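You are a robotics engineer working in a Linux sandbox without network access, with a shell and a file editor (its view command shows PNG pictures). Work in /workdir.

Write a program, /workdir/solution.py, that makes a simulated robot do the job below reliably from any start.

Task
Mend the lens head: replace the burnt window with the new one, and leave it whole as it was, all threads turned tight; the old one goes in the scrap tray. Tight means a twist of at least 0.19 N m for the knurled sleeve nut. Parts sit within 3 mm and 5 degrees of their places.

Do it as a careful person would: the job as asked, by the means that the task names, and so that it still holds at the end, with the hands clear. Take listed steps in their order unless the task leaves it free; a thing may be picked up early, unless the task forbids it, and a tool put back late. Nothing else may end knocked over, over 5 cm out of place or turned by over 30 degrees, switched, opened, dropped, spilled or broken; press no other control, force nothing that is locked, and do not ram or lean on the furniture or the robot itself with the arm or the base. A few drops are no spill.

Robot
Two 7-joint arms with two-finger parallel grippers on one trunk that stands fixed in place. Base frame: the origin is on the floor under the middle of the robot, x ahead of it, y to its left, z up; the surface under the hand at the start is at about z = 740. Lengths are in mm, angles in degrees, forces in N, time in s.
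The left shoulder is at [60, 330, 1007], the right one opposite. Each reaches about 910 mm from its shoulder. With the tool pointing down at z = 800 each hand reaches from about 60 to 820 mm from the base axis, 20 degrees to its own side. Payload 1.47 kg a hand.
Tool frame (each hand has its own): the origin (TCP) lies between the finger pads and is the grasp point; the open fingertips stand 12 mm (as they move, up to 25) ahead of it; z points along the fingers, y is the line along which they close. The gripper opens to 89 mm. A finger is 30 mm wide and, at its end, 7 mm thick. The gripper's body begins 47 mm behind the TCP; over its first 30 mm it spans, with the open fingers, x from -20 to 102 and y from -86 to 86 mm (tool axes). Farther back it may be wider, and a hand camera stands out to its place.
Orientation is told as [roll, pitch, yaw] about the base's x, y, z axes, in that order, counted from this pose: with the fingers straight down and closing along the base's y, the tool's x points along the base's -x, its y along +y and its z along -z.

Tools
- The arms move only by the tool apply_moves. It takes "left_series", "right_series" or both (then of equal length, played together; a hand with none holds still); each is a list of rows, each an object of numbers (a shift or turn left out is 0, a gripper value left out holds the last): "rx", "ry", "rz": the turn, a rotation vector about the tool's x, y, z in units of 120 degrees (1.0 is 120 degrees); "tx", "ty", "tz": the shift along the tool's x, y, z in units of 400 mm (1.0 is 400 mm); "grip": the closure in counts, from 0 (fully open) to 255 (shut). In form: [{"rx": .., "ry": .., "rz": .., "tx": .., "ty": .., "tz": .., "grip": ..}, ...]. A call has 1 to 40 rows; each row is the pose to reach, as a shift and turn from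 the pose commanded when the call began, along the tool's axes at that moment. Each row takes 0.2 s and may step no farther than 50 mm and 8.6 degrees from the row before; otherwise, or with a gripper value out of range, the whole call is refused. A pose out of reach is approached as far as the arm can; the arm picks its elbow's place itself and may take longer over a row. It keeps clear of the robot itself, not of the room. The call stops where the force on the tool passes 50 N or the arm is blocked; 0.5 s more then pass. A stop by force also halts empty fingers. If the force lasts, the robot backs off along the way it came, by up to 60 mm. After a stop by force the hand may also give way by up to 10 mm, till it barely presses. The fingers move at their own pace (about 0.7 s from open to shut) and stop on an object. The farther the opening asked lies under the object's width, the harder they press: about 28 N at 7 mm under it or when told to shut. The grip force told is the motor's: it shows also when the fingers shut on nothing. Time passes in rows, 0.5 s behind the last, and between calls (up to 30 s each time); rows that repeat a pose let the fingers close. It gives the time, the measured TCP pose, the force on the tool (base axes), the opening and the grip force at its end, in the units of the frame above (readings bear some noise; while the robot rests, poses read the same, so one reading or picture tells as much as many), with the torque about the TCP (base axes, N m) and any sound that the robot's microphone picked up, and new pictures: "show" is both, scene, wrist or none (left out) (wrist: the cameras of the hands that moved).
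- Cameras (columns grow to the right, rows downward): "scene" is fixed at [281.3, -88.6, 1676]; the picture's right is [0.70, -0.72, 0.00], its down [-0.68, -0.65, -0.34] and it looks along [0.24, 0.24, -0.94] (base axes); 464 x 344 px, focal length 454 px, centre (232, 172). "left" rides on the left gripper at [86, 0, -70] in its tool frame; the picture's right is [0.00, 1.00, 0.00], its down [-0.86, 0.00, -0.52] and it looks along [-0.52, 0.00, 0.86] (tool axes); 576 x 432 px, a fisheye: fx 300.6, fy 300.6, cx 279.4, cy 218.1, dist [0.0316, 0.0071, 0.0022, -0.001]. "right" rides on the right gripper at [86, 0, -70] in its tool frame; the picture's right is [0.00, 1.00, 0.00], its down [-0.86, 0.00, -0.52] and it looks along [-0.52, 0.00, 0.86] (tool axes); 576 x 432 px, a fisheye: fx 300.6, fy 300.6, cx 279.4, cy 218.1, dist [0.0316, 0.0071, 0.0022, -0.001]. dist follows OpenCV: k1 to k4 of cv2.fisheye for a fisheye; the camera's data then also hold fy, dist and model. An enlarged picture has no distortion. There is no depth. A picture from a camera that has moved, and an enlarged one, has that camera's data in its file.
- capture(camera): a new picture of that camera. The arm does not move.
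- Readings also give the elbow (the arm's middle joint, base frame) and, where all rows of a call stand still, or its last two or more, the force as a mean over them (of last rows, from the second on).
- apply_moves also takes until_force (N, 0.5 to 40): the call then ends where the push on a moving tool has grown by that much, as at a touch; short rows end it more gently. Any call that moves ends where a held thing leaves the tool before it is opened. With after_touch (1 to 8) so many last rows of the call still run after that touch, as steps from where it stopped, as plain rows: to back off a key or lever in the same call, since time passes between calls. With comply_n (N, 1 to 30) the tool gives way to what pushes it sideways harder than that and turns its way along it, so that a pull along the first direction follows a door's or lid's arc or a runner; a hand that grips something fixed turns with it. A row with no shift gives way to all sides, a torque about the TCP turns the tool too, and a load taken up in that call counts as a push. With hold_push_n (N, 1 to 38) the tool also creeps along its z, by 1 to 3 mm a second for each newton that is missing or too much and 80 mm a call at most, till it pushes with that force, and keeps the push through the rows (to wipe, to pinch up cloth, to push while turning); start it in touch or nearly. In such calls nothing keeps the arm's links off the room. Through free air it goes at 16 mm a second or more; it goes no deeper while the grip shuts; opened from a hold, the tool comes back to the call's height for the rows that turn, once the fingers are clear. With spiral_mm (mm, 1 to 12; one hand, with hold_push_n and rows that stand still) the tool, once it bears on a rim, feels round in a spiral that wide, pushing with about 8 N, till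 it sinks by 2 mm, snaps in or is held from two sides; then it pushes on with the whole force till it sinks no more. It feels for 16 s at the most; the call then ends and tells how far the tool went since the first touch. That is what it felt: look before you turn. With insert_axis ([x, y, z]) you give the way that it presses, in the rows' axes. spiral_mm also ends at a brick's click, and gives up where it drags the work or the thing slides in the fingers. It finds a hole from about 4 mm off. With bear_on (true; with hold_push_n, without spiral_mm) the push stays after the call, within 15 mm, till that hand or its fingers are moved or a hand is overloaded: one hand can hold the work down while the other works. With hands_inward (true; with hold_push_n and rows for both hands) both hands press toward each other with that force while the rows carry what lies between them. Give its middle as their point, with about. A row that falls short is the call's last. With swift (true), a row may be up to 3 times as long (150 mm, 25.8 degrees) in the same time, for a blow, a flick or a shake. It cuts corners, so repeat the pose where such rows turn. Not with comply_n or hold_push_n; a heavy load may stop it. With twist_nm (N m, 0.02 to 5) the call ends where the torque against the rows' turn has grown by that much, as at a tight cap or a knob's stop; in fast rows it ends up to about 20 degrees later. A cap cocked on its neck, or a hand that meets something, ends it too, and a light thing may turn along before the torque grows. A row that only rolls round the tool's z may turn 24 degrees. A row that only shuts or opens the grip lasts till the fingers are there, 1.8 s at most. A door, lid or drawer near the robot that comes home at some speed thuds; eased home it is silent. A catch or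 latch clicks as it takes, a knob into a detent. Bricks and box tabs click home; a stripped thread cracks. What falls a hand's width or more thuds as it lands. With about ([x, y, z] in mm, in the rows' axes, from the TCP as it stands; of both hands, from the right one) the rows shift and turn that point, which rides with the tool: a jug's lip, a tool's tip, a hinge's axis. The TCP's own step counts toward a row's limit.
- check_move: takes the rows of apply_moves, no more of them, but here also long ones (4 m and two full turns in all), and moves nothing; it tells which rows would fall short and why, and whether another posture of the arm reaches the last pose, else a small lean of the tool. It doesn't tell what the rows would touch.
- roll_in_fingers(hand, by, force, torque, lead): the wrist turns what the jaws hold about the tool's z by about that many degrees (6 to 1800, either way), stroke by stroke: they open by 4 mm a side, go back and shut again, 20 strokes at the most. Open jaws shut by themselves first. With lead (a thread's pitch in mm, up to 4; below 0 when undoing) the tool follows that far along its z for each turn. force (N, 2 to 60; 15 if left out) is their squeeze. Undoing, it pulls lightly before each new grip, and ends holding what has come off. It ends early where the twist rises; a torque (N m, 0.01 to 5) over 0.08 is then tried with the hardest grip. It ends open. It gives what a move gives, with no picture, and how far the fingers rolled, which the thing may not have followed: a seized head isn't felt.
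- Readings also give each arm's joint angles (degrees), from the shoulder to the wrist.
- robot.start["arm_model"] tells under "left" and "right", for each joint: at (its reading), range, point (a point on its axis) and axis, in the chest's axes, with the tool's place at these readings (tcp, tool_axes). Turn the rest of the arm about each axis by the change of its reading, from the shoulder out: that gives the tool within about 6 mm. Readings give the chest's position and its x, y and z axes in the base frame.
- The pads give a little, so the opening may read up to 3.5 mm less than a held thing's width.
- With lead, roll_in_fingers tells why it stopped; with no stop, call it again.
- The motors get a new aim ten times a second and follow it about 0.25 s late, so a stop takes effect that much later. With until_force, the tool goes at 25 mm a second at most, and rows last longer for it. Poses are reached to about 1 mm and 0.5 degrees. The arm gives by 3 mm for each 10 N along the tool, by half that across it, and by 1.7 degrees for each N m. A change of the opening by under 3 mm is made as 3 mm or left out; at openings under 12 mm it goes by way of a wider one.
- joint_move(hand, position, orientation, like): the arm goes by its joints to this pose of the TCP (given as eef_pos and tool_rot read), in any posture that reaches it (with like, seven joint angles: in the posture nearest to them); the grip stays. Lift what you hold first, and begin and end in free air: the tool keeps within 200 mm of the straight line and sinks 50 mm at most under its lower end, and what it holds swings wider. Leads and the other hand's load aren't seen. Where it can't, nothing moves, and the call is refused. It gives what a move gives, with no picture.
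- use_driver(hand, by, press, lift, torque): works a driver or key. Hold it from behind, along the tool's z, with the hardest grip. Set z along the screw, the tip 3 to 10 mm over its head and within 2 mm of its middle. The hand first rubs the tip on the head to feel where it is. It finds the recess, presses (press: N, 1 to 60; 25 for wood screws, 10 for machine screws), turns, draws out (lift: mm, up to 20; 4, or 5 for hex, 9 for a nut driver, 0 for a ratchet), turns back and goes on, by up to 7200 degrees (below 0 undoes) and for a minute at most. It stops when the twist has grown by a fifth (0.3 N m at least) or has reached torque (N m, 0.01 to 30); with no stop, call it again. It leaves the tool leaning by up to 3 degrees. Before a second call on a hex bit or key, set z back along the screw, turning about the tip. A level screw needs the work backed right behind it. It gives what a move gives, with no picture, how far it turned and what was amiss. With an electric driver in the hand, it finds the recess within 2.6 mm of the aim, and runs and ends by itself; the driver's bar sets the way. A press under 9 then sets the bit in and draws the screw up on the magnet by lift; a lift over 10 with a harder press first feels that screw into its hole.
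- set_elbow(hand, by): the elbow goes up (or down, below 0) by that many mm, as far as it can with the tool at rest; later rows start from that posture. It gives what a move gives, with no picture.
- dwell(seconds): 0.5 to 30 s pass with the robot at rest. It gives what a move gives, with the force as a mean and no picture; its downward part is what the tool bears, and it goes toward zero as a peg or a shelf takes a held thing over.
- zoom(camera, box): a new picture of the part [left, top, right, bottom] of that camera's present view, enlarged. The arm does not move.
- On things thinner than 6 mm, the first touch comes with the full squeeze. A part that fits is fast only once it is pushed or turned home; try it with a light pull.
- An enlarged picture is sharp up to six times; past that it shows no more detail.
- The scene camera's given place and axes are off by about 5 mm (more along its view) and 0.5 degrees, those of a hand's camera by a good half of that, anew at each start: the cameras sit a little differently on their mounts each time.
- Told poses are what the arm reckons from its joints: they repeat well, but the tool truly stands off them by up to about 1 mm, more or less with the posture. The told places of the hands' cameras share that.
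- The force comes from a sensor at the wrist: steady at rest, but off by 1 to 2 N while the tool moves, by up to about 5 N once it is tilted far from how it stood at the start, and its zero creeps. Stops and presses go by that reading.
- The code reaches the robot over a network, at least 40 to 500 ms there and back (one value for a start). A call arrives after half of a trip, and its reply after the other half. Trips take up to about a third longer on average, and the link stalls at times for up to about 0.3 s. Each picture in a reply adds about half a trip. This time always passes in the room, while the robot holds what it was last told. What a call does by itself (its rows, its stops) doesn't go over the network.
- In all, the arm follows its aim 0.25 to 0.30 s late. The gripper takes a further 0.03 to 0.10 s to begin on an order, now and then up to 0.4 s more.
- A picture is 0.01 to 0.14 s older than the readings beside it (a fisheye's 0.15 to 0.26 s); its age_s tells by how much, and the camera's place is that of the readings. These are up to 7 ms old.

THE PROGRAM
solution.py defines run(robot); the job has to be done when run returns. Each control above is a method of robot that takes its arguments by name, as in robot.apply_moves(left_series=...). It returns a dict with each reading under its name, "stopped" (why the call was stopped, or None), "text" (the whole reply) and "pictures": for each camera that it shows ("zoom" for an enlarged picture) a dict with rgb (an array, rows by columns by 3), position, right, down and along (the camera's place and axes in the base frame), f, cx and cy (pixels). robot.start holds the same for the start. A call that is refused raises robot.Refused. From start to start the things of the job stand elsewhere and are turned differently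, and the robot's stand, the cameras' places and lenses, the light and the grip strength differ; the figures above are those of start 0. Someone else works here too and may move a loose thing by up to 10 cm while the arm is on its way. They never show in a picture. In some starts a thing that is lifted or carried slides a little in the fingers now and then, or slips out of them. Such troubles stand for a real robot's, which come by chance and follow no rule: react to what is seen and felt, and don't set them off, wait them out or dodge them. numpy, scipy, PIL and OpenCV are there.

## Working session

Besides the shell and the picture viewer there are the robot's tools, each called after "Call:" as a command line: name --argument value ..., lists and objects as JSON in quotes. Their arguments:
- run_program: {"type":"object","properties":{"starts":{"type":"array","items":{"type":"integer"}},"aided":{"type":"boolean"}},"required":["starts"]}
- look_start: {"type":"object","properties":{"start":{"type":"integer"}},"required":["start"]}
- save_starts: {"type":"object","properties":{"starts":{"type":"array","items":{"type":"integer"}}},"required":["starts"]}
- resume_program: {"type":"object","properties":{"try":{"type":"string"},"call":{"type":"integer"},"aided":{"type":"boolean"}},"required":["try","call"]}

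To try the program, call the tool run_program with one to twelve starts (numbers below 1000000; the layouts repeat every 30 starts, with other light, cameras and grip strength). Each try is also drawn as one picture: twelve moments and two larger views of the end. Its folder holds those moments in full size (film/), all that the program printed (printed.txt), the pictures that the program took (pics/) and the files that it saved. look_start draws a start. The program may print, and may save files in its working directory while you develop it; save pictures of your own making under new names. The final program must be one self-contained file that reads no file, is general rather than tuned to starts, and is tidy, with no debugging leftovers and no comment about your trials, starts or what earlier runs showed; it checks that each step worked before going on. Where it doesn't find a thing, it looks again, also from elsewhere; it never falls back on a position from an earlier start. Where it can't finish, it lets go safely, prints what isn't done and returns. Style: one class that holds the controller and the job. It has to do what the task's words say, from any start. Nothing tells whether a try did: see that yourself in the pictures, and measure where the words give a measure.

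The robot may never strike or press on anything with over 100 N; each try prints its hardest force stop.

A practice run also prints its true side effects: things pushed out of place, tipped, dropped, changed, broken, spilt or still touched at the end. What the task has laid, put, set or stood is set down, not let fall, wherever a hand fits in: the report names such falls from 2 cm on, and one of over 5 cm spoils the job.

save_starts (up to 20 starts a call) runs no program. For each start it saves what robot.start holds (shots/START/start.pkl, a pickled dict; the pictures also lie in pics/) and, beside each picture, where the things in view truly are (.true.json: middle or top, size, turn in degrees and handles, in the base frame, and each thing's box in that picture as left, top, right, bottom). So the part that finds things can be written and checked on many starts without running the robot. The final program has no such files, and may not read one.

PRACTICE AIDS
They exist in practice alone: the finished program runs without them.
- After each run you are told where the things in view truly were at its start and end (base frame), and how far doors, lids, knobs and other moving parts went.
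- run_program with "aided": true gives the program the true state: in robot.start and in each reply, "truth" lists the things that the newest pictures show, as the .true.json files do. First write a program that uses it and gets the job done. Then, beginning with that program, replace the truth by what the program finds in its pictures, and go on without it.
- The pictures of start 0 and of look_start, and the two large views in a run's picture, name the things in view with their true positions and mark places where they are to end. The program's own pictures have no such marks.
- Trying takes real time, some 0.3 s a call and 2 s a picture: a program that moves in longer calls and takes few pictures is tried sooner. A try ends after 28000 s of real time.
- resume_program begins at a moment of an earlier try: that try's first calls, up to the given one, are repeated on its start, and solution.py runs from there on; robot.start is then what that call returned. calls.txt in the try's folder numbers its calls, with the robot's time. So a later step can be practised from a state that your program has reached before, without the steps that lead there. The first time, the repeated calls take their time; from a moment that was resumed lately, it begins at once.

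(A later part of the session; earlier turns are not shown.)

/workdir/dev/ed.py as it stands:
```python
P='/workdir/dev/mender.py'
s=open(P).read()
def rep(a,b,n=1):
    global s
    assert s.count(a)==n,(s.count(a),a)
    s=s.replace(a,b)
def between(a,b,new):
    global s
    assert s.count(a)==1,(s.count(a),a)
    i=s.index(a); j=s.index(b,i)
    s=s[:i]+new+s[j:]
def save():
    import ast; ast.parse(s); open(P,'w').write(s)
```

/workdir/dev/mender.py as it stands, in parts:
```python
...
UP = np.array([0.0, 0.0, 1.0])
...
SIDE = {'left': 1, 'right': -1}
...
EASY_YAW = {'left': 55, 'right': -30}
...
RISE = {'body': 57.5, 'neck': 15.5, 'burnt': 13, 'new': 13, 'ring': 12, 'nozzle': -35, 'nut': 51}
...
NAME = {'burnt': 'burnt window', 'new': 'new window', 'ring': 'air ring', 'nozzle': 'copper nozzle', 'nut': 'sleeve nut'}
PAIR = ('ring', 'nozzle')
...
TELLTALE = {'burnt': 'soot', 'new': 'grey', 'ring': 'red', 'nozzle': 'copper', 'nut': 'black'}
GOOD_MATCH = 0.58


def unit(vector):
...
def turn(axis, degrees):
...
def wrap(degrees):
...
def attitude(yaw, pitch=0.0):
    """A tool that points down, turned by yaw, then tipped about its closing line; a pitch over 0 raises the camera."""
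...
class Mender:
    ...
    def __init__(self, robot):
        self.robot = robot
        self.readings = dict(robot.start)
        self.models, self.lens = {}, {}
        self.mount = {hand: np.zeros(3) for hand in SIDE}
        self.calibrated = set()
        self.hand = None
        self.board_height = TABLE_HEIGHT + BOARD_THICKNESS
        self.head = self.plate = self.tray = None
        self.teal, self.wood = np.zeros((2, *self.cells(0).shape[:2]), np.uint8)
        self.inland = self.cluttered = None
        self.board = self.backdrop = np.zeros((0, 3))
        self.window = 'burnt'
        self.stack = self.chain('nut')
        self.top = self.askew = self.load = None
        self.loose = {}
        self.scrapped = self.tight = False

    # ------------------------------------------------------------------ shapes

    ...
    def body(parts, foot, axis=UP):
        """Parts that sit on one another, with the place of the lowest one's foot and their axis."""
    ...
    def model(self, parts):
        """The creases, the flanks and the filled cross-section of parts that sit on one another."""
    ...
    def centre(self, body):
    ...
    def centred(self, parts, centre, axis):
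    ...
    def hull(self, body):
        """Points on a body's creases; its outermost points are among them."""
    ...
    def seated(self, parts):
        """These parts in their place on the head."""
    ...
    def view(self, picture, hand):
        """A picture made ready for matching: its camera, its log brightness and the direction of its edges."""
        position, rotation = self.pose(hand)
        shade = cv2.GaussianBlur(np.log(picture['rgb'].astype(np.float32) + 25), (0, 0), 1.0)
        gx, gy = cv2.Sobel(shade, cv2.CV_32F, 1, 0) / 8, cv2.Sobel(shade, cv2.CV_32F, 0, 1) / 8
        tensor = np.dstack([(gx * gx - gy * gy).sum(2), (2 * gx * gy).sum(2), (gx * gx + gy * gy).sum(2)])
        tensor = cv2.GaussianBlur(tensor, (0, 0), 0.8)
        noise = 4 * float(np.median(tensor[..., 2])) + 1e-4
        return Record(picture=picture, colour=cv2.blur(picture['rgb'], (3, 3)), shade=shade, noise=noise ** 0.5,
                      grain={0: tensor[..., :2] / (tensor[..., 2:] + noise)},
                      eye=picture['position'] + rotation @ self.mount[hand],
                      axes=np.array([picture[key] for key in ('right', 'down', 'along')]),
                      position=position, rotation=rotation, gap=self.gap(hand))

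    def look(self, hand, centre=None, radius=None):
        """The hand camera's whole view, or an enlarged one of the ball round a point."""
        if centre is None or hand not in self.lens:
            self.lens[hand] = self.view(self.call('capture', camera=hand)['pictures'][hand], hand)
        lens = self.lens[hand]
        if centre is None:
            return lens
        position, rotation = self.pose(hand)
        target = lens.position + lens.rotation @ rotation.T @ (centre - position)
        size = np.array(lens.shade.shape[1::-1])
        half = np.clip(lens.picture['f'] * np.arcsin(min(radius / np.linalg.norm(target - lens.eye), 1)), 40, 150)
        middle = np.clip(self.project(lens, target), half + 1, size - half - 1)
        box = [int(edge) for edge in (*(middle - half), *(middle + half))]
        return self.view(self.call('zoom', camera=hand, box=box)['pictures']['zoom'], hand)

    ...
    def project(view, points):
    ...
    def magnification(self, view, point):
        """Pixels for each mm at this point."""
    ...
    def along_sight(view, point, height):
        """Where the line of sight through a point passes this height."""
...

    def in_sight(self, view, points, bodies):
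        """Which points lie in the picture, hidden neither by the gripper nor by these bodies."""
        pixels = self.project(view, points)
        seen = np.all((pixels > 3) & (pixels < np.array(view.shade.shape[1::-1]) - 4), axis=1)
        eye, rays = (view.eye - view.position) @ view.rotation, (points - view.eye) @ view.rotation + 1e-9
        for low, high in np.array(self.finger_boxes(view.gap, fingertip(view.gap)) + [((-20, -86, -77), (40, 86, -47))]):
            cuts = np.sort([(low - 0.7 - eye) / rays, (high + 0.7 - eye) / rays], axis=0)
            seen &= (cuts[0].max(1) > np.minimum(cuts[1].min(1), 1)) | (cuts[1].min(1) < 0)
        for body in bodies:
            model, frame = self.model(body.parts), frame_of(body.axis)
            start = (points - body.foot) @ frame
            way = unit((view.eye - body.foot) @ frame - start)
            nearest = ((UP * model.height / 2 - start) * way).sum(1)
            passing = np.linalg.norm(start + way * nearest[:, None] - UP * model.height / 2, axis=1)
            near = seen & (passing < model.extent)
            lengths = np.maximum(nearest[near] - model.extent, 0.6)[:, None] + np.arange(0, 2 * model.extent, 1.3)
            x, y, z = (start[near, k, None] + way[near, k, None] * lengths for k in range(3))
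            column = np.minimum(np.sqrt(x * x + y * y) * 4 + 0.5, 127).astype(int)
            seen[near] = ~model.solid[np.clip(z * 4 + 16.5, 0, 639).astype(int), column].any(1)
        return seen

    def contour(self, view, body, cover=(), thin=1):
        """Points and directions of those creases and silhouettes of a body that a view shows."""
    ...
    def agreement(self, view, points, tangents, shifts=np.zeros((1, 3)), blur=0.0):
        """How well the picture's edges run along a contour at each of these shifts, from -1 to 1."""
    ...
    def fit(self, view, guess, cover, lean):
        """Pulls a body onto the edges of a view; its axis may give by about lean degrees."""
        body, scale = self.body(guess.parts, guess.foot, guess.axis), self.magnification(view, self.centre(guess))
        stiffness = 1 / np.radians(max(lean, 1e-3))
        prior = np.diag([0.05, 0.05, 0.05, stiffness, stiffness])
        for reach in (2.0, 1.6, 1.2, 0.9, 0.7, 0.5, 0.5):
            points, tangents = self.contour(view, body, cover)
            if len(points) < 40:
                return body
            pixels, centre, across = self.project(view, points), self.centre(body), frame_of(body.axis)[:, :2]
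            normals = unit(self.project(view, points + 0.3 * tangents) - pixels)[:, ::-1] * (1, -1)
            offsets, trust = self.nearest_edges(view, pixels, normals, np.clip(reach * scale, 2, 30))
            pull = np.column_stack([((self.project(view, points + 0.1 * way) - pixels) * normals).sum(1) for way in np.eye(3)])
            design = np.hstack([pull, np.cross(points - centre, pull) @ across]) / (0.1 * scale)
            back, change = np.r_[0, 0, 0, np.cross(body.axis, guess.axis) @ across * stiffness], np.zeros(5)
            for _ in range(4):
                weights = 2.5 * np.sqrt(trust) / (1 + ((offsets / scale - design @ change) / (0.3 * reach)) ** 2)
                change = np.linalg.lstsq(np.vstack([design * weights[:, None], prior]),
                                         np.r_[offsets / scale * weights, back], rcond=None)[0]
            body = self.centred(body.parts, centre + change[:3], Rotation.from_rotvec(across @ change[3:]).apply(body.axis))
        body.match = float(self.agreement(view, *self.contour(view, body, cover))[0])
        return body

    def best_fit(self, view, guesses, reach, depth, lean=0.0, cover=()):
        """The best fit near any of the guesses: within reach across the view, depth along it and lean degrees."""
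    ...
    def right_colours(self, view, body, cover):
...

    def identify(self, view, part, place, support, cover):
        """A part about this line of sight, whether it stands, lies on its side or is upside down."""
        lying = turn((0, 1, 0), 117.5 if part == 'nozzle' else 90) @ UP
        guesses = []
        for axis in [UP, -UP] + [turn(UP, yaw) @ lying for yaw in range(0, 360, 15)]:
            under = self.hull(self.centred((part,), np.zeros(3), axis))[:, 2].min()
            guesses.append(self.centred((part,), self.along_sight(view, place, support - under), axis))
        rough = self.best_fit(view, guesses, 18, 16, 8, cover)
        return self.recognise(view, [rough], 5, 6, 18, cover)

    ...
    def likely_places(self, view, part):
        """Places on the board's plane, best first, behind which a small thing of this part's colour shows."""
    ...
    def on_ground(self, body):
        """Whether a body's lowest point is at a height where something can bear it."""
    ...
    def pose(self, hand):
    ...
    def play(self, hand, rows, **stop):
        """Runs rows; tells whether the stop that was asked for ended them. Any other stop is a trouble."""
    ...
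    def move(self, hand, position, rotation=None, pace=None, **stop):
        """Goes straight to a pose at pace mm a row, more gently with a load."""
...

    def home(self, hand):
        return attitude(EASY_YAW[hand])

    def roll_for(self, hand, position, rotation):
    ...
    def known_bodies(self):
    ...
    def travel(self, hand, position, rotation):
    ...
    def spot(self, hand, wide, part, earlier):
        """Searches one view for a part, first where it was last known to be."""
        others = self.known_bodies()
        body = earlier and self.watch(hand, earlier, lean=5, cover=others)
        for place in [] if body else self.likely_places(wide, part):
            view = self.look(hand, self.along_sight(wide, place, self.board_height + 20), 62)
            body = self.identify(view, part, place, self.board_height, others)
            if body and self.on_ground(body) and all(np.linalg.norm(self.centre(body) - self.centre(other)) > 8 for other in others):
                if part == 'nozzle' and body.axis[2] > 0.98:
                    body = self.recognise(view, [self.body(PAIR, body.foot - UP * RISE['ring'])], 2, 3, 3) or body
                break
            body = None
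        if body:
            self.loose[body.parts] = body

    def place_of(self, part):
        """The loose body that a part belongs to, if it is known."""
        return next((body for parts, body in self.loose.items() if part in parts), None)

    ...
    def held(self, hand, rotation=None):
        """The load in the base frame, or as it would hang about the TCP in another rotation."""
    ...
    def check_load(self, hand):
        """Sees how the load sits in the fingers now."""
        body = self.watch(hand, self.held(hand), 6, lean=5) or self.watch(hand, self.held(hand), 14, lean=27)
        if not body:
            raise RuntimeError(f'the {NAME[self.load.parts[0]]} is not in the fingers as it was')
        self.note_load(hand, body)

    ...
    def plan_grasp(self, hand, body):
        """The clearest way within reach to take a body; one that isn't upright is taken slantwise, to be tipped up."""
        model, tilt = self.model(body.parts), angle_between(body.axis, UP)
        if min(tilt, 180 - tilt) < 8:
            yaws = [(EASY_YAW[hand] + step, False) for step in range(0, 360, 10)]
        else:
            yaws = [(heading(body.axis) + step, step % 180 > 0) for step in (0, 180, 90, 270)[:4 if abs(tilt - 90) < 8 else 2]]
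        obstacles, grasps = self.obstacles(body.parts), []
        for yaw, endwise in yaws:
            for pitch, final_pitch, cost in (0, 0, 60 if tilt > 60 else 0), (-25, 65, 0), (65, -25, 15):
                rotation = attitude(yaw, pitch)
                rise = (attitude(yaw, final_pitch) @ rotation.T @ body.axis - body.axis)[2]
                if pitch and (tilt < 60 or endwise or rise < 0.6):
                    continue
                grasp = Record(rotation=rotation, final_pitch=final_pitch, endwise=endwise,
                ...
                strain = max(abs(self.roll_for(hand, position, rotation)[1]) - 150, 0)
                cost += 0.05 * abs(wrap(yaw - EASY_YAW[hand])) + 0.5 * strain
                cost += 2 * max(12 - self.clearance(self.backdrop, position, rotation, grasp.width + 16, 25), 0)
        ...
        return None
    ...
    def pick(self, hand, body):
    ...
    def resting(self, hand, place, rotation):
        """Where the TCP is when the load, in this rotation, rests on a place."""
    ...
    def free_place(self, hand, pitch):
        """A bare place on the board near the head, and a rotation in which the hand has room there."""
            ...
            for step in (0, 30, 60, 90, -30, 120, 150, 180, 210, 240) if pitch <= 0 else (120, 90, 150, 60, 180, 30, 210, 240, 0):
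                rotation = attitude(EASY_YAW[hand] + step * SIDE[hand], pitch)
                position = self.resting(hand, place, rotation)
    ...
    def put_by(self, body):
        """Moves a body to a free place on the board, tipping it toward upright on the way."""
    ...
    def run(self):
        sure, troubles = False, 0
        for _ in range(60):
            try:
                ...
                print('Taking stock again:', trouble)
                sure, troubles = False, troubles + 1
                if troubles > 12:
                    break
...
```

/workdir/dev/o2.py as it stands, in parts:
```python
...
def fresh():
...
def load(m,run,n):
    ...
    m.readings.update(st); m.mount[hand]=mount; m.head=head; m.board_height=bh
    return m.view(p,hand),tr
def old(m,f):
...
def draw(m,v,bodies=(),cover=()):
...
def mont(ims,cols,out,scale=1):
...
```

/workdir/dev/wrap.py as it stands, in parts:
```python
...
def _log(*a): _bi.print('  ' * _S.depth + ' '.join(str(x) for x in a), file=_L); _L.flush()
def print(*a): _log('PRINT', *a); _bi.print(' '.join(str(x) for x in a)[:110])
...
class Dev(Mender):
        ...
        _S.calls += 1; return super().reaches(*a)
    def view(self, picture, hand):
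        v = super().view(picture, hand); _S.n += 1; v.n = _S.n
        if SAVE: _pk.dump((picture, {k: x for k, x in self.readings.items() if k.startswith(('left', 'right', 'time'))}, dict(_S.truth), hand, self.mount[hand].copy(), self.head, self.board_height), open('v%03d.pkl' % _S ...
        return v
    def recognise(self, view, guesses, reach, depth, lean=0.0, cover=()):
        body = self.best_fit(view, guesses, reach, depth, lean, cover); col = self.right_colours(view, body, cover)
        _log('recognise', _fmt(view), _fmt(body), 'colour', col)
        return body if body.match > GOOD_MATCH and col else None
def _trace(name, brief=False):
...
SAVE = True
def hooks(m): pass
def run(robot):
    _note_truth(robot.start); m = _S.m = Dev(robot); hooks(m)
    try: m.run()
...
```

```bash
cd /workdir/dev && cat > t6.py <<'EOF'
from o2 import *
m=fresh(); ims=[]; ims2=[]
for run,n,parts,foot in [('013_start5',28,('new',),(370.2,-126.8,751.6)),('013_start5',79,('nut',),(413.8,27.7,896.6)),('013_start6',29,('new',),(566.3,-19.6,842.3))]:
    v,tr=load(m,run,n); b=m.fit(v,m.body(parts,foot),(),5); print(b.match,m.magnification(v,b.foot),v.noise,v.picture['f'])
    ims.append(draw(m,v)); ims2.append(draw(m,v,[b]))
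mont(ims+ims2,3,'/workdir/pics/show.png',0.9)
EOF
python t6.py; cd ..; for d in runs/013_*; do echo -n "$d "; grep "recognise.*colour True" $d/log.txt | python3 -c "
import sys,re
v=[]
for l in sys.stdin:
    m=re.search(r'<(\S+) .* m (\S+) err \[(.*?)\]',l)
    if m and max(abs(float(x)) for x in m[3].split())<4: v.append((float(m[2]),m[1]))
print(sorted(v)[:5])"; done
```

```text
0.576106293253271 7.558719248275786 0.03597963324425642 1211.7
0.5027049534828838 4.930021930999212 0.07066578117524236 717.8
0.5617327464389094 8.89757260588125 0.046384175706723235 1190.5
runs/013_start0 [(0.69, 'new'), (0.69, 'nut'), (0.71, 'new'), (0.73, 'nut'), (0.73, 'nut')]
runs/013_start1 [(0.71, 'nut'), (0.71, 'nut'), (0.72, 'new'), (0.74, 'nut'), (0.75, 'nut')]
runs/013_start2 [(0.74, 'nut'), (0.75, 'new'), (0.75, 'nut'), (0.76, 'nut'), (0.76, 'nut')]
runs/013_start3 [(0.59, 'nut'), (0.63, 'new'), (0.63, 'nut'), (0.64, 'new'), (0.64, 'nut')]
runs/013_start30 [(0.56, 'nut'), (0.57, 'nut'), (0.59, 'nut'), (0.6, 'nut'), (0.62, 'nut')]
runs/013_start35 [(0.66, 'nut'), (0.69, 'nut'), (0.74, 'new'), (0.74, 'nut'), (0.75, 'new')]
runs/013_start37 [(0.74, 'nut'), (0.74, 'nut'), (0.76, 'nut'), (0.77, 'nut'), (0.78, 'new')]
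runs/013_start4 [(0.72, 'body'), (0.72, 'nut'), (0.74, 'new'), (0.76, 'new'), (0.76, 'new')]
runs/013_start5 [(0.42, 'new'), (0.49, 'nut'), (0.49, 'nut'), (0.5, 'nut'), (0.5, 'nut')]
runs/013_start6 [(0.54, 'new'), (0.55, 'nut'), (0.56, 'new'), (0.6, 'nut'), (0.6, 'nut')]
runs/013_start8 [(0.74, 'new'), (0.74, 'nut'), (0.76, 'nut'), (0.78, 'burnt'), (0.78, 'new')]
runs/013_start9 [(0.74, 'burnt'), (0.74, 'new'), (0.75, 'nut'), (0.76, 'new'), (0.76, 'new')]
```

View /workdir/pics/show.png

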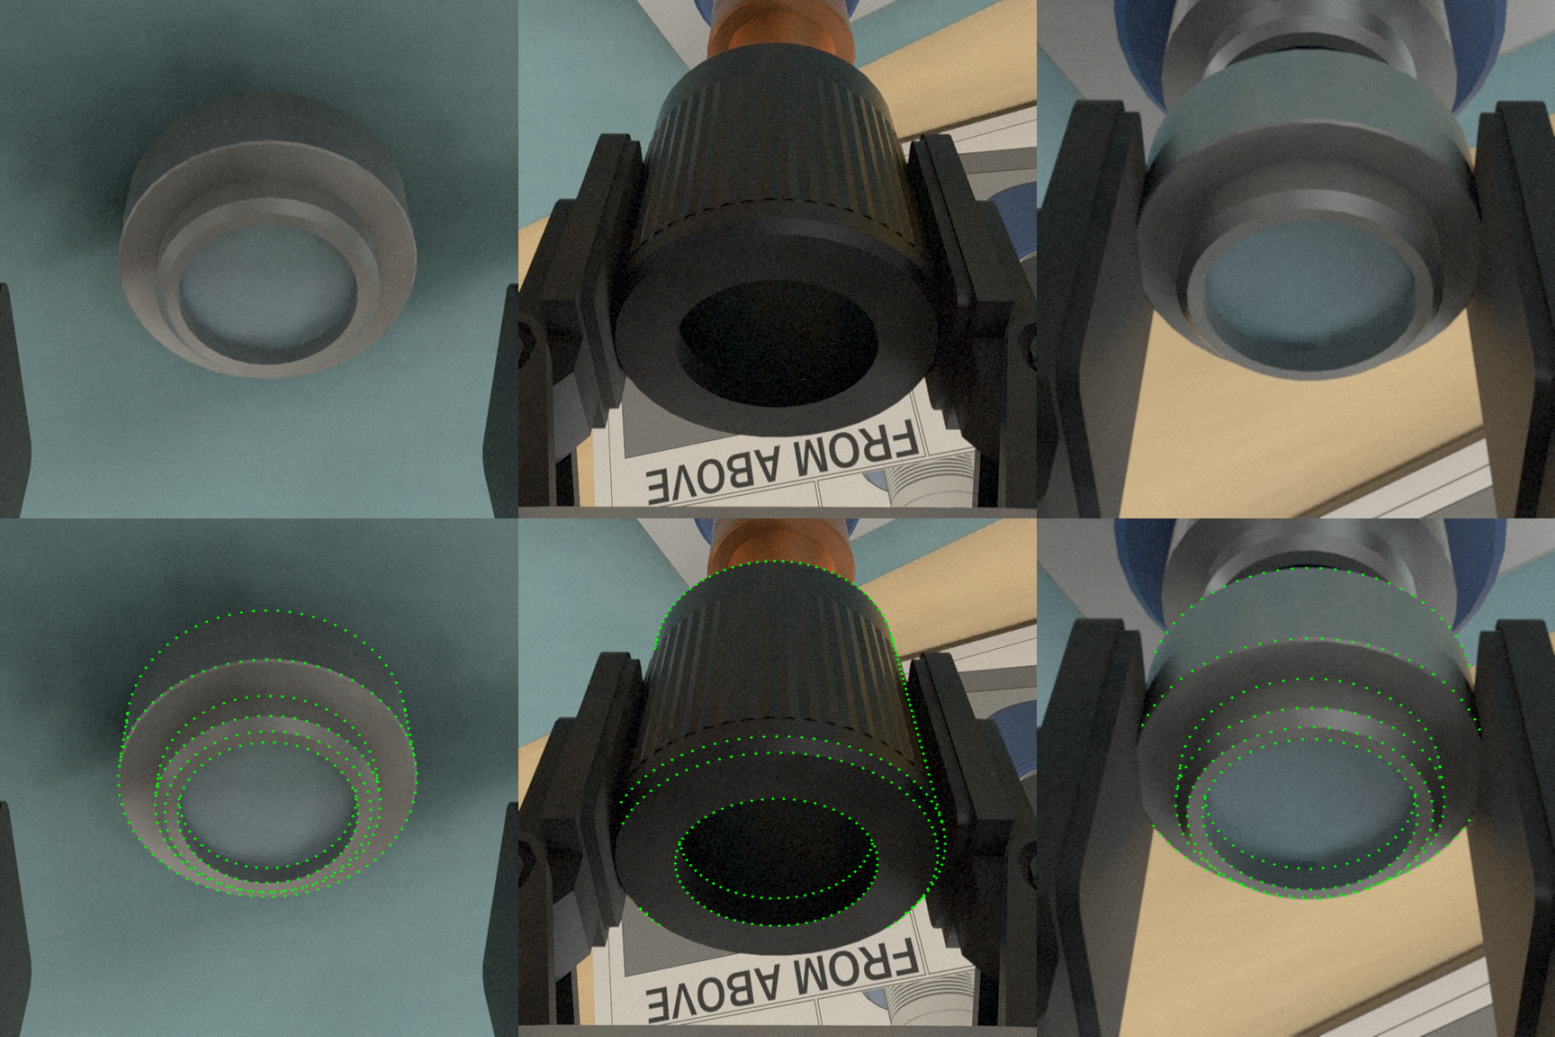

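```bash
cd /workdir/dev && python - <<'EOF'
from ed import *
rep('''    def view(self, picture, hand):
        """A picture made ready for matching: its camera, its log brightness and the direction of its edges."""
        position, rotation = self.pose(hand)
        shade = cv2.GaussianBlur(np.log(picture['rgb'].astype(np.float32) + 25), (0, 0), 1.0)
''','''    def view(self, picture, hand, distance=np.inf):
        """A picture of things this far off made ready for matching: its camera, its log brightness and the way of its edges."""
        position, rotation = self.pose(hand)
        smooth = max(1.0, SMOOTH * picture['f'] / distance)
        shade = cv2.GaussianBlur(np.log(picture['rgb'].astype(np.float32) + 25), (0, 0), smooth)
''')
rep("tensor = cv2.GaussianBlur(tensor, (0, 0), 0.8)","tensor = cv2.GaussianBlur(tensor, (0, 0), 0.8 * smooth)")
rep("noise = 4 * float(np.median(tensor[..., 2])) + 1e-4","noise = 4 * float(np.median(tensor[..., 2])) + 1e-4 / smooth ** 2")
rep("""        half = np.clip(lens.picture['f'] * np.arcsin(min(radius / np.linalg.norm(target - lens.eye), 1)), 40, 150)
""","""        distance = np.linalg.norm(target - lens.eye)
        half = np.clip(lens.picture['f'] * np.arcsin(min(radius / distance, 1)), 40, 150)
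""")
rep("['pictures']['zoom'], hand)","['pictures']['zoom'], hand, distance)")
rep("GOOD_MATCH = 0.58\n","GOOD_MATCH = 0.58\nSMOOTH = 0.3\n")
save()
EOF
cat > t7.py <<'EOF'
from o2 import *
import re, mender
cases=[]
for d in sorted(glob.glob('/workdir/runs/013_*')):
    seen=set()
    for l in open(d+'/log.txt'):
        k=re.search(r'recognise view(\d+) <(\S+) \[(.*?)\] tilt (\S+) hd (\S+) m (\S+)(?: err \[(.*?)\])?.* colour (\w+)',l)
        if not k or float(k[6])==0: continue
        parts=tuple(k[2].split('+')); foot=np.array(k[3].split(),float)
        true=(k[7] is None and float(k[6])>.6) or (k[7] is not None and max(abs(float(x)) for x in k[7].split())<4)
        if parts==('body',): continue
        key=(parts,tuple((foot/5).round()),round(float(k[6]),1))
        if key in seen: continue
        seen.add(key)
        if true and float(k[6])>0.72 and np.random.rand()<0.8: continue
        if not true and np.random.rand()<0.5 and k[8]=='False': continue
        ax=turn(UP,float(k[5]))@turn((0,1,0),float(k[4]))@UP
        cases.append((d,int(k[1]),parts,foot,ax,true,float(k[6]),k[8]))
print(len(cases),sum(c[5] for c in cases))
m=fresh(); out=[]
for d,n,parts,foot,ax,true,m0,col in cases:
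    p,st,tr,hand,mount,head,bh=pickle.load(open('%s/v%03d.pkl'%(d,n),'rb'))
    m.readings.update(st); m.mount[hand]=mount
    b=m.body(parts,foot,ax); row=[]
    for sm in (0,0.25,0.35,0.5):
        mender.SMOOTH=sm
        v=m.view(p,hand,np.linalg.norm(m.centre(b)-p['position']))
        f=m.fit(v,b,(),5); row+=[f.match]
        if sm==0: f0=f
    out.append((true,parts,col,d[-7:],n,np.array(row),np.linalg.norm(f.foot-f0.foot)))
pickle.dump(out,open('/tmp/t7.pkl','wb'))
np.set_printoptions(precision=2)
for o in sorted([o for o in out if o[0]],key=lambda o:o[5][0])[:22]: print(o)
print()
for o in sorted([o for o in out if not o[0] and o[2]=='True'],key=lambda o:-o[5][2])[:14]: print(o)
print()
for o in sorted([o for o in out if not o[0] and o[2]!='True'],key=lambda o:-o[5][2])[::4][:14]: print(o)
EOF
time python t7.py
```

```text
Traceback (most recent call last):
  File "/workdir/dev/t7.py", line 8, in <module>
    if not k or float(k[6])==0: continue
                ~~~~~^^^^^^
ValueError: could not convert string to float: '0.00>'

real	0m0.370s
user	0m0.561s
sys	0m0.012s
```

```bash
cd /workdir/dev && sed -i 's/ m (\\S+)(?: err/ m ([-0-9.]+)(?: err/' t7.py && time python t7.py
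```

```text
180 103
(True, ('new',), 'True', '_start5', 66, array([0.42, 0.57, 0.53, 0.44]), np.float64(0.4036840789049326))
(True, ('body', 'neck', 'new'), 'True', '_start5', 75, array([0.45, 0.45, 0.48, 0.51]), np.float64(0.09462530631657175))
(True, ('nut',), 'True', '_start5', 79, array([0.5 , 0.54, 0.56, 0.52]), np.float64(0.10996515955850389))
(True, ('body', 'neck', 'new'), 'True', '_start6', 51, array([0.51, 0.51, 0.55, 0.57]), np.float64(0.08380528909302186))
(True, ('body', 'neck'), 'True', '_start3', 30, array([0.52, 0.52, 0.53, 0.53]), np.float64(0.08195237708754823))
(True, ('nut',), 'True', '_start5', 114, array([0.53, 0.57, 0.57, 0.52]), np.float64(0.08867391295189433))
(True, ('new',), 'True', '_start5', 46, array([0.53, 0.64, 0.67, 0.66]), np.float64(0.1757198268255827))
(True, ('body', 'neck', 'new'), 'True', 'start30', 38, array([0.53, 0.53, 0.55, 0.56]), np.float64(0.10050859321594907))
(True, ('new',), 'True', '_start6', 30, array([0.54, 0.59, 0.57, 0.49]), np.float64(0.3648605467864554))
(True, ('nut',), 'True', '_start5', 11, array([0.54, 0.59, 0.6 , 0.58]), np.float64(0.14843138226344887))
(True, ('nut',), 'True', '_start5', 115, array([0.55, 0.57, 0.59, 0.58]), np.float64(0.06900103292166528))
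(True, ('nut',), 'True', '_start6', 55, array([0.55, 0.59, 0.61, 0.6 ]), np.float64(0.10929674737888194))
(True, ('nut',), 'True', '_start5', 87, array([0.55, 0.57, 0.59, 0.59]), np.float64(0.1165032315630076))
(True, ('new',), 'True', '_start6', 29, array([0.56, 0.62, 0.55, 0.45]), np.float64(0.3762739208815526))
(True, ('nut',), 'True', 'start30', 11, array([0.56, 0.59, 0.61, 0.59]), np.float64(0.058698094301875656))
(True, ('nut',), 'True', 'start30', 44, array([0.57, 0.6 , 0.62, 0.6 ]), np.float64(0.07897330884387023))
(True, ('body', 'neck', 'new'), 'True', '_start0', 37, array([0.57, 0.57, 0.59, 0.61]), np.float64(0.15915609910576037))
(True, ('new',), 'True', '_start5', 28, array([0.58, 0.67, 0.69, 0.67]), np.float64(0.06325878161197059))
(True, ('new',), 'True', '_start5', 69, array([0.59, 0.61, 0.53, 0.41]), np.float64(0.5628690309490435))
(True, ('nut',), 'True', 'start30', 42, array([0.59, 0.62, 0.63, 0.61]), np.float64(0.09959407845733846))
(True, ('nut',), 'True', '_start3', 39, array([0.59, 0.63, 0.65, 0.65]), np.float64(0.06983562375861231))
(True, ('new',), 'True', '_start5', 67, array([0.59, 0.62, 0.58, 0.47]), np.float64(0.24340726739076277))

(False, ('body', 'neck', 'burnt', 'ring', 'nozzle', 'nut'), 'True', '_start2', 2, array([0.93, 0.93, 0.93, 0.93]), np.float64(0.06932211757641613))
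(False, ('body', 'neck', 'burnt', 'ring', 'nozzle', 'nut'), 'True', 'start37', 2, array([0.93, 0.93, 0.93, 0.92]), np.float64(0.0926218761410947))
(False, ('body', 'neck', 'burnt', 'ring', 'nozzle', 'nut'), 'True', 'start35', 2, array([0.93, 0.93, 0.93, 0.93]), np.float64(0.07569169863477475))
(False, ('body', 'neck', 'burnt', 'ring', 'nozzle', 'nut'), 'True', 'start37', 4, array([0.92, 0.92, 0.92, 0.92]), np.float64(0.038469533916780756))
(False, ('body', 'neck', 'burnt'), 'True', '_start4', 18, array([0.92, 0.92, 0.92, 0.92]), np.float64(0.11099109145017264))
(False, ('body', 'neck', 'burnt', 'ring', 'nozzle', 'nut'), 'True', '_start0', 2, array([0.91, 0.91, 0.91, 0.92]), np.float64(0.03524280060425268))
(False, ('body', 'neck', 'burnt'), 'True', 'start35', 18, array([0.91, 0.91, 0.91, 0.92]), np.float64(0.0988857277136875))
(False, ('body', 'neck', 'burnt', 'ring', 'nozzle', 'nut'), 'True', '_start2', 4, array([0.91, 0.91, 0.91, 0.91]), np.float64(0.02612051204663168))
(False, ('body', 'neck', 'burnt'), 'True', '_start4', 20, array([0.91, 0.91, 0.9 , 0.89]), np.float64(0.12261848854286211))
(False, ('body', 'neck', 'burnt', 'ring', 'nozzle', 'nut'), 'True', 'start35', 4, array([0.9, 0.9, 0.9, 0.9]), np.float64(0.04486774269290718))
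(False, ('body', 'neck', 'burnt'), 'True', '_start6', 18, array([0.89, 0.89, 0.9 , 0.91]), np.float64(0.1821898168974237))
(False, ('body', 'neck', 'burnt'), 'True', '_start2', 18, array([0.9, 0.9, 0.9, 0.9]), np.float64(0.13615345712517743))
(False, ('body', 'neck', 'burnt'), 'True', '_start8', 18, array([0.9 , 0.9 , 0.9 , 0.91]), np.float64(0.09683996491664014))
(False, ('body', 'neck', 'burnt', 'ring', 'nozzle', 'nut'), 'True', 'start35', 3, array([0.9, 0.9, 0.9, 0.9]), np.float64(0.019600609430292067))

(False, ('ring',), 'False', 'start37', 31, array([0.84, 0.84, 0.85, 0.84]), np.float64(0.10790914361405145))
(False, ('ring',), 'False', '_start8', 32, array([0.8 , 0.8 , 0.81, 0.84]), np.float64(1.1642701194546416))
(False, ('ring',), 'False', '_start3', 31, array([0.76, 0.76, 0.77, 0.79]), np.float64(0.33174103170033065))
(False, ('nozzle',), 'False', '_start1', 31, array([0.62, 0.62, 0.65, 0.68]), np.float64(0.3019699145250076))
(False, ('nozzle',), 'False', '_start4', 31, array([0.56, 0.56, 0.57, 0.58]), np.float64(0.22338239703311488))
(False, ('nut',), 'False', '_start9', 31, array([0.43, 0.43, 0.45, 0.49]), np.float64(0.7709487528413941))
(False, ('nut',), 'False', '_start5', 35, array([0.37, 0.37, 0.42, 0.49]), np.float64(0.6333445148442154))
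(False, ('nut',), 'False', 'start30', 34, array([0.38, 0.38, 0.4 , 0.45]), np.float64(0.06379064043265324))
(False, ('nut',), 'False', '_start3', 36, array([0.27, 0.27, 0.28, 0.3 ]), np.float64(0.4523162675229767))
real	0m41.450s
user	0m41.284s
sys	0m0.284s
```

```bash
cd /workdir/dev && python - <<'EOF'
from ed import *
rep("GOOD_MATCH = 0.58\nSMOOTH = 0.3\n","FAINT_MATCH, GOOD_MATCH, CLEAR_MATCH = 0.42, 0.58, 0.68\n")
rep("SMOOTH * picture['f']","0.25 * picture['f']")
between("    def recognise(self","    def identify(self",'''    def recognise(self, view, guesses, reach, depth, lean=0.0, cover=(), least=GOOD_MATCH):
        """The best fit if both its edges and its colours bear it out, else None."""
        body = self.best_fit(view, guesses, reach, depth, lean, cover)
        return body if body.match > least and self.right_colours(view, body, cover) else None

    def watch(self, hand, body, reach=10, lean=0.0, cover=()):
        """A body as an enlarged picture shows it now, or None. A faint match counts if nothing round about fits better."""
        centre, extent = self.centre(body), self.model(body.parts).extent
        near = self.recognise(self.look(hand, centre, extent + reach), [body], reach, max(reach, 10), lean, cover, FAINT_MATCH)
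        if near and near.match > CLEAR_MATCH:
            return near
        view = self.look(hand, centre, extent + 30)
        least = max(self.fit(view, near, cover, lean).match + 0.04, FAINT_MATCH) if near else GOOD_MATCH
        return self.recognise(view, [body], 30, 20, 3 * lean, cover, least) or near

''')
rep("""        body.match = float(self.agreement(view, *self.contour(view, body, cover))[0])
""","""        framed = self.in_frame(view, self.hull(body)).mean()
        body.match = float(self.agreement(view, *self.contour(view, body, cover))[0] * min(framed / 0.6, 1))
""")
rep('''    def in_sight(self, view, points, bodies):
        """Which points lie in the picture, hidden neither by the gripper nor by these bodies."""
        pixels = self.project(view, points)
        seen = np.all((pixels > 3) & (pixels < np.array(view.shade.shape[1::-1]) - 4), axis=1)
''','''    def in_frame(self, view, points):
        pixels = self.project(view, points)
        return np.all((pixels > 3) & (pixels < np.array(view.shade.shape[1::-1]) - 4), axis=1)

    def in_sight(self, view, points, bodies):
        """Which points lie in the picture, hidden neither by the gripper nor by these bodies."""
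        seen = self.in_frame(view, points)
''')
rep("body = self.watch(hand, self.held(hand), 6, lean=5) or self.watch(hand, self.held(hand), 14, lean=27)","body = self.watch(hand, self.held(hand), 6, lean=9)")
rep('''    def home(self, hand):
        return attitude(EASY_YAW[hand])
''','''    def easy_yaw(self, hand):
        """The yaw in which a hand works by preference; it changes with each trouble, to give a fresh view."""
        return EASY_YAW[hand] + SIDE[hand] * (0, 30, 15, 45)[self.troubles % 4]

    def home(self, hand):
        return attitude(self.easy_yaw(hand))
''')
rep("(EASY_YAW[hand] + step, False)","(self.easy_yaw(hand) + step, False)")
rep("wrap(yaw - EASY_YAW[hand])","wrap(yaw - self.easy_yaw(hand))")
rep("attitude(EASY_YAW[hand] + step * SIDE[hand], pitch)","attitude(self.easy_yaw(hand) + step * SIDE[hand], pitch)")
rep("        self.scrapped = self.tight = False\n","        self.scrapped = self.tight = False\n        self.troubles = 0\n")
rep("sure, troubles = False, 0\n","sure = False\n")
rep("""                sure, troubles = False, troubles + 1
                if troubles > 12:""","""                sure, self.troubles = False, self.troubles + 1
                if self.troubles > 15:""")
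between("        others = self.known_bodies()\n        body = earlier","    def place_of(self",'''        others, places = self.known_bodies(), self.likely_places(wide, part)
        if earlier:
            own = self.centred((part,), self.hull(earlier)[-1] * (0, 0, 0) + self.centre(earlier), earlier.axis)
            places.insert(0, self.centre(own))
        for place in places:
            view = self.look(hand, self.along_sight(wide, place, self.board_height + 20), 62)
            body = self.identify(view, part, place, self.board_height, others)
            if body and self.on_ground(body) and all(np.linalg.norm(self.centre(body) - self.centre(other)) > 8 for other in others):
                if part == 'nozzle':
                    body = self.recognise(view, [self.body(PAIR, body.foot - body.axis * RISE['ring'], body.axis)], 2, 3, 3, others) or body
                self.loose[body.parts] = body
                return

''')
rep("""            own = self.centred((part,), self.hull(earlier)[-1] * (0, 0, 0) + self.centre(earlier), earlier.axis)
            places.insert(0, self.centre(own))
""","""            places.insert(0, self.centre(earlier))
""")
save()
w=open('wrap.py').read()
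w=w.replace("def view(self, picture, hand):\n        v = super().view(picture, hand)","def view(self, picture, hand, *a):\n        v = super().view(picture, hand, *a)")
w=w.replace("self.head, self.board_height), open","self.head, self.board_height, *a), open")
w=w.replace("def recognise(self, view, guesses, reach, depth, lean=0.0, cover=()):","def recognise(self, view, guesses, reach, depth, lean=0.0, cover=(), least=GOOD_MATCH):").replace("body.match > GOOD_MATCH and col","body.match > least and col").replace("'colour', col)","'colour', col, 'least %.2f' % least)")
w=w.replace("def hooks(m): pass\n","def hooks(m): pass\n#SCENARIO\n")
open('wrap.py','w').write(w)
o=open('o2.py').read()
o=o.replace("p,st,tr,hand,mount,head,bh=pickle","p,st,tr,hand,mount,head,bh,*a=pickle").replace("return m.view(p,hand),tr","return m.view(p,hand,*a),tr")
open('o2.py','w').write(o)
EOF
cat > scen.py <<'EOF'
import os, re
def hooks(m):
    k = re.search(r'start(\d+)', os.getcwd()); n = int(k[1]) if k else int(abs(m.readings['right_eef_pos'][0]) * 10)
    rng = np.random.default_rng(n); plan = list(PLANS[n % 30 % 10 + (10 if n >= 300 else 0)]); _log('SCENARIO', os.getcwd(), n, plan)
    normal = m.next_step
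    def next_step():
        if m.askew: return normal()
        for parts, b in m.loose.items():
            if b.axis[2] < 0.98: m.put_by(b); return True
        missing = [p for p in NAME if p not in m.stack and not m.place_of(p)]
        if missing: raise RuntimeError('missing %s' % missing)
        if not plan: return False
        part, where, tilt, height = plan[0]
        body = m.place_of(part)
        if not body:
            if part == 'burnt' and m.stack[-1] == 'burnt': body = m.seated(('burnt',))
            else: return normal()
        plan.pop(0); _log('DROP', part, where, tilt, height)
        m.pick('right', body)
        if where == 'head':
            R = m.home('right'); a = rng.uniform(0, 6.3)
            place = np.r_[m.head[:2] + tilt * np.array([np.cos(a), np.sin(a)]), m.hull(m.body(m.stack, m.head))[:, 2].max() + height]
        else:
            place, _ = m.free_place('right', 0); place = place + UP * height; R = attitude(rng.uniform(-150, -60), tilt)
        m.travel('right', m.resting('right', place, R), R)
        m.play('right', [{'grip': 20}]); m.load = None
        m.move('right', m.pose('right')[0] + UP * 30)
        raise RuntimeError('dropped on purpose')
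    m.next_step = next_step
PLANS = {
 0: [('new', 'board', 70, 30), ('new', 'board', 50, 90), ('new', 'board', 80, 90)],
 1: [('nut', 'board', 55, 30), ('nut', 'board', 20, 100)],
 2: [('nozzle', 'board', 25, 80), ('nozzle', 'board', 60, 30)],
 3: [('nut', 'head', 12, 12), ('nut', 'board', 75, 60)],
 4: [('new', 'board', 85, 15), ('new', 'board', 85, 60), ('new', 'head', 14, 15)],
 5: [('nozzle', 'head', 8, 20), ('nozzle', 'board', 70, 60)],
 6: [('nut', 'board', 60, 20), ('nut', 'head', 20, 20)],
 7: [('burnt', 'head', 9, 15), ('burnt', 'board', 80, 40)],
 8: [('nozzle', 'board', 5, 110), ('ring', 'board', 80, 40)],
 9: [('new', 'head', 20, 20), ('new', 'board', 75, 120), ('new', 'board', 40, 40)],
}
EOF
cat > build.sh <<'EOF'
#!/bin/bash
# build.sh [scenario file]
cd /workdir/dev; python - "$@" <<'PY'
import sys,ast
w=open('wrap.py').read()
if len(sys.argv)>1: w=w.replace('#SCENARIO',open(sys.argv[1]).read())
s=open('mender.py').read()+w; ast.parse(s); open('../solution.py','w').write(s)
PY
EOF
chmod +x build.sh; ./build.sh scen.py
```

```text
(no output)
```

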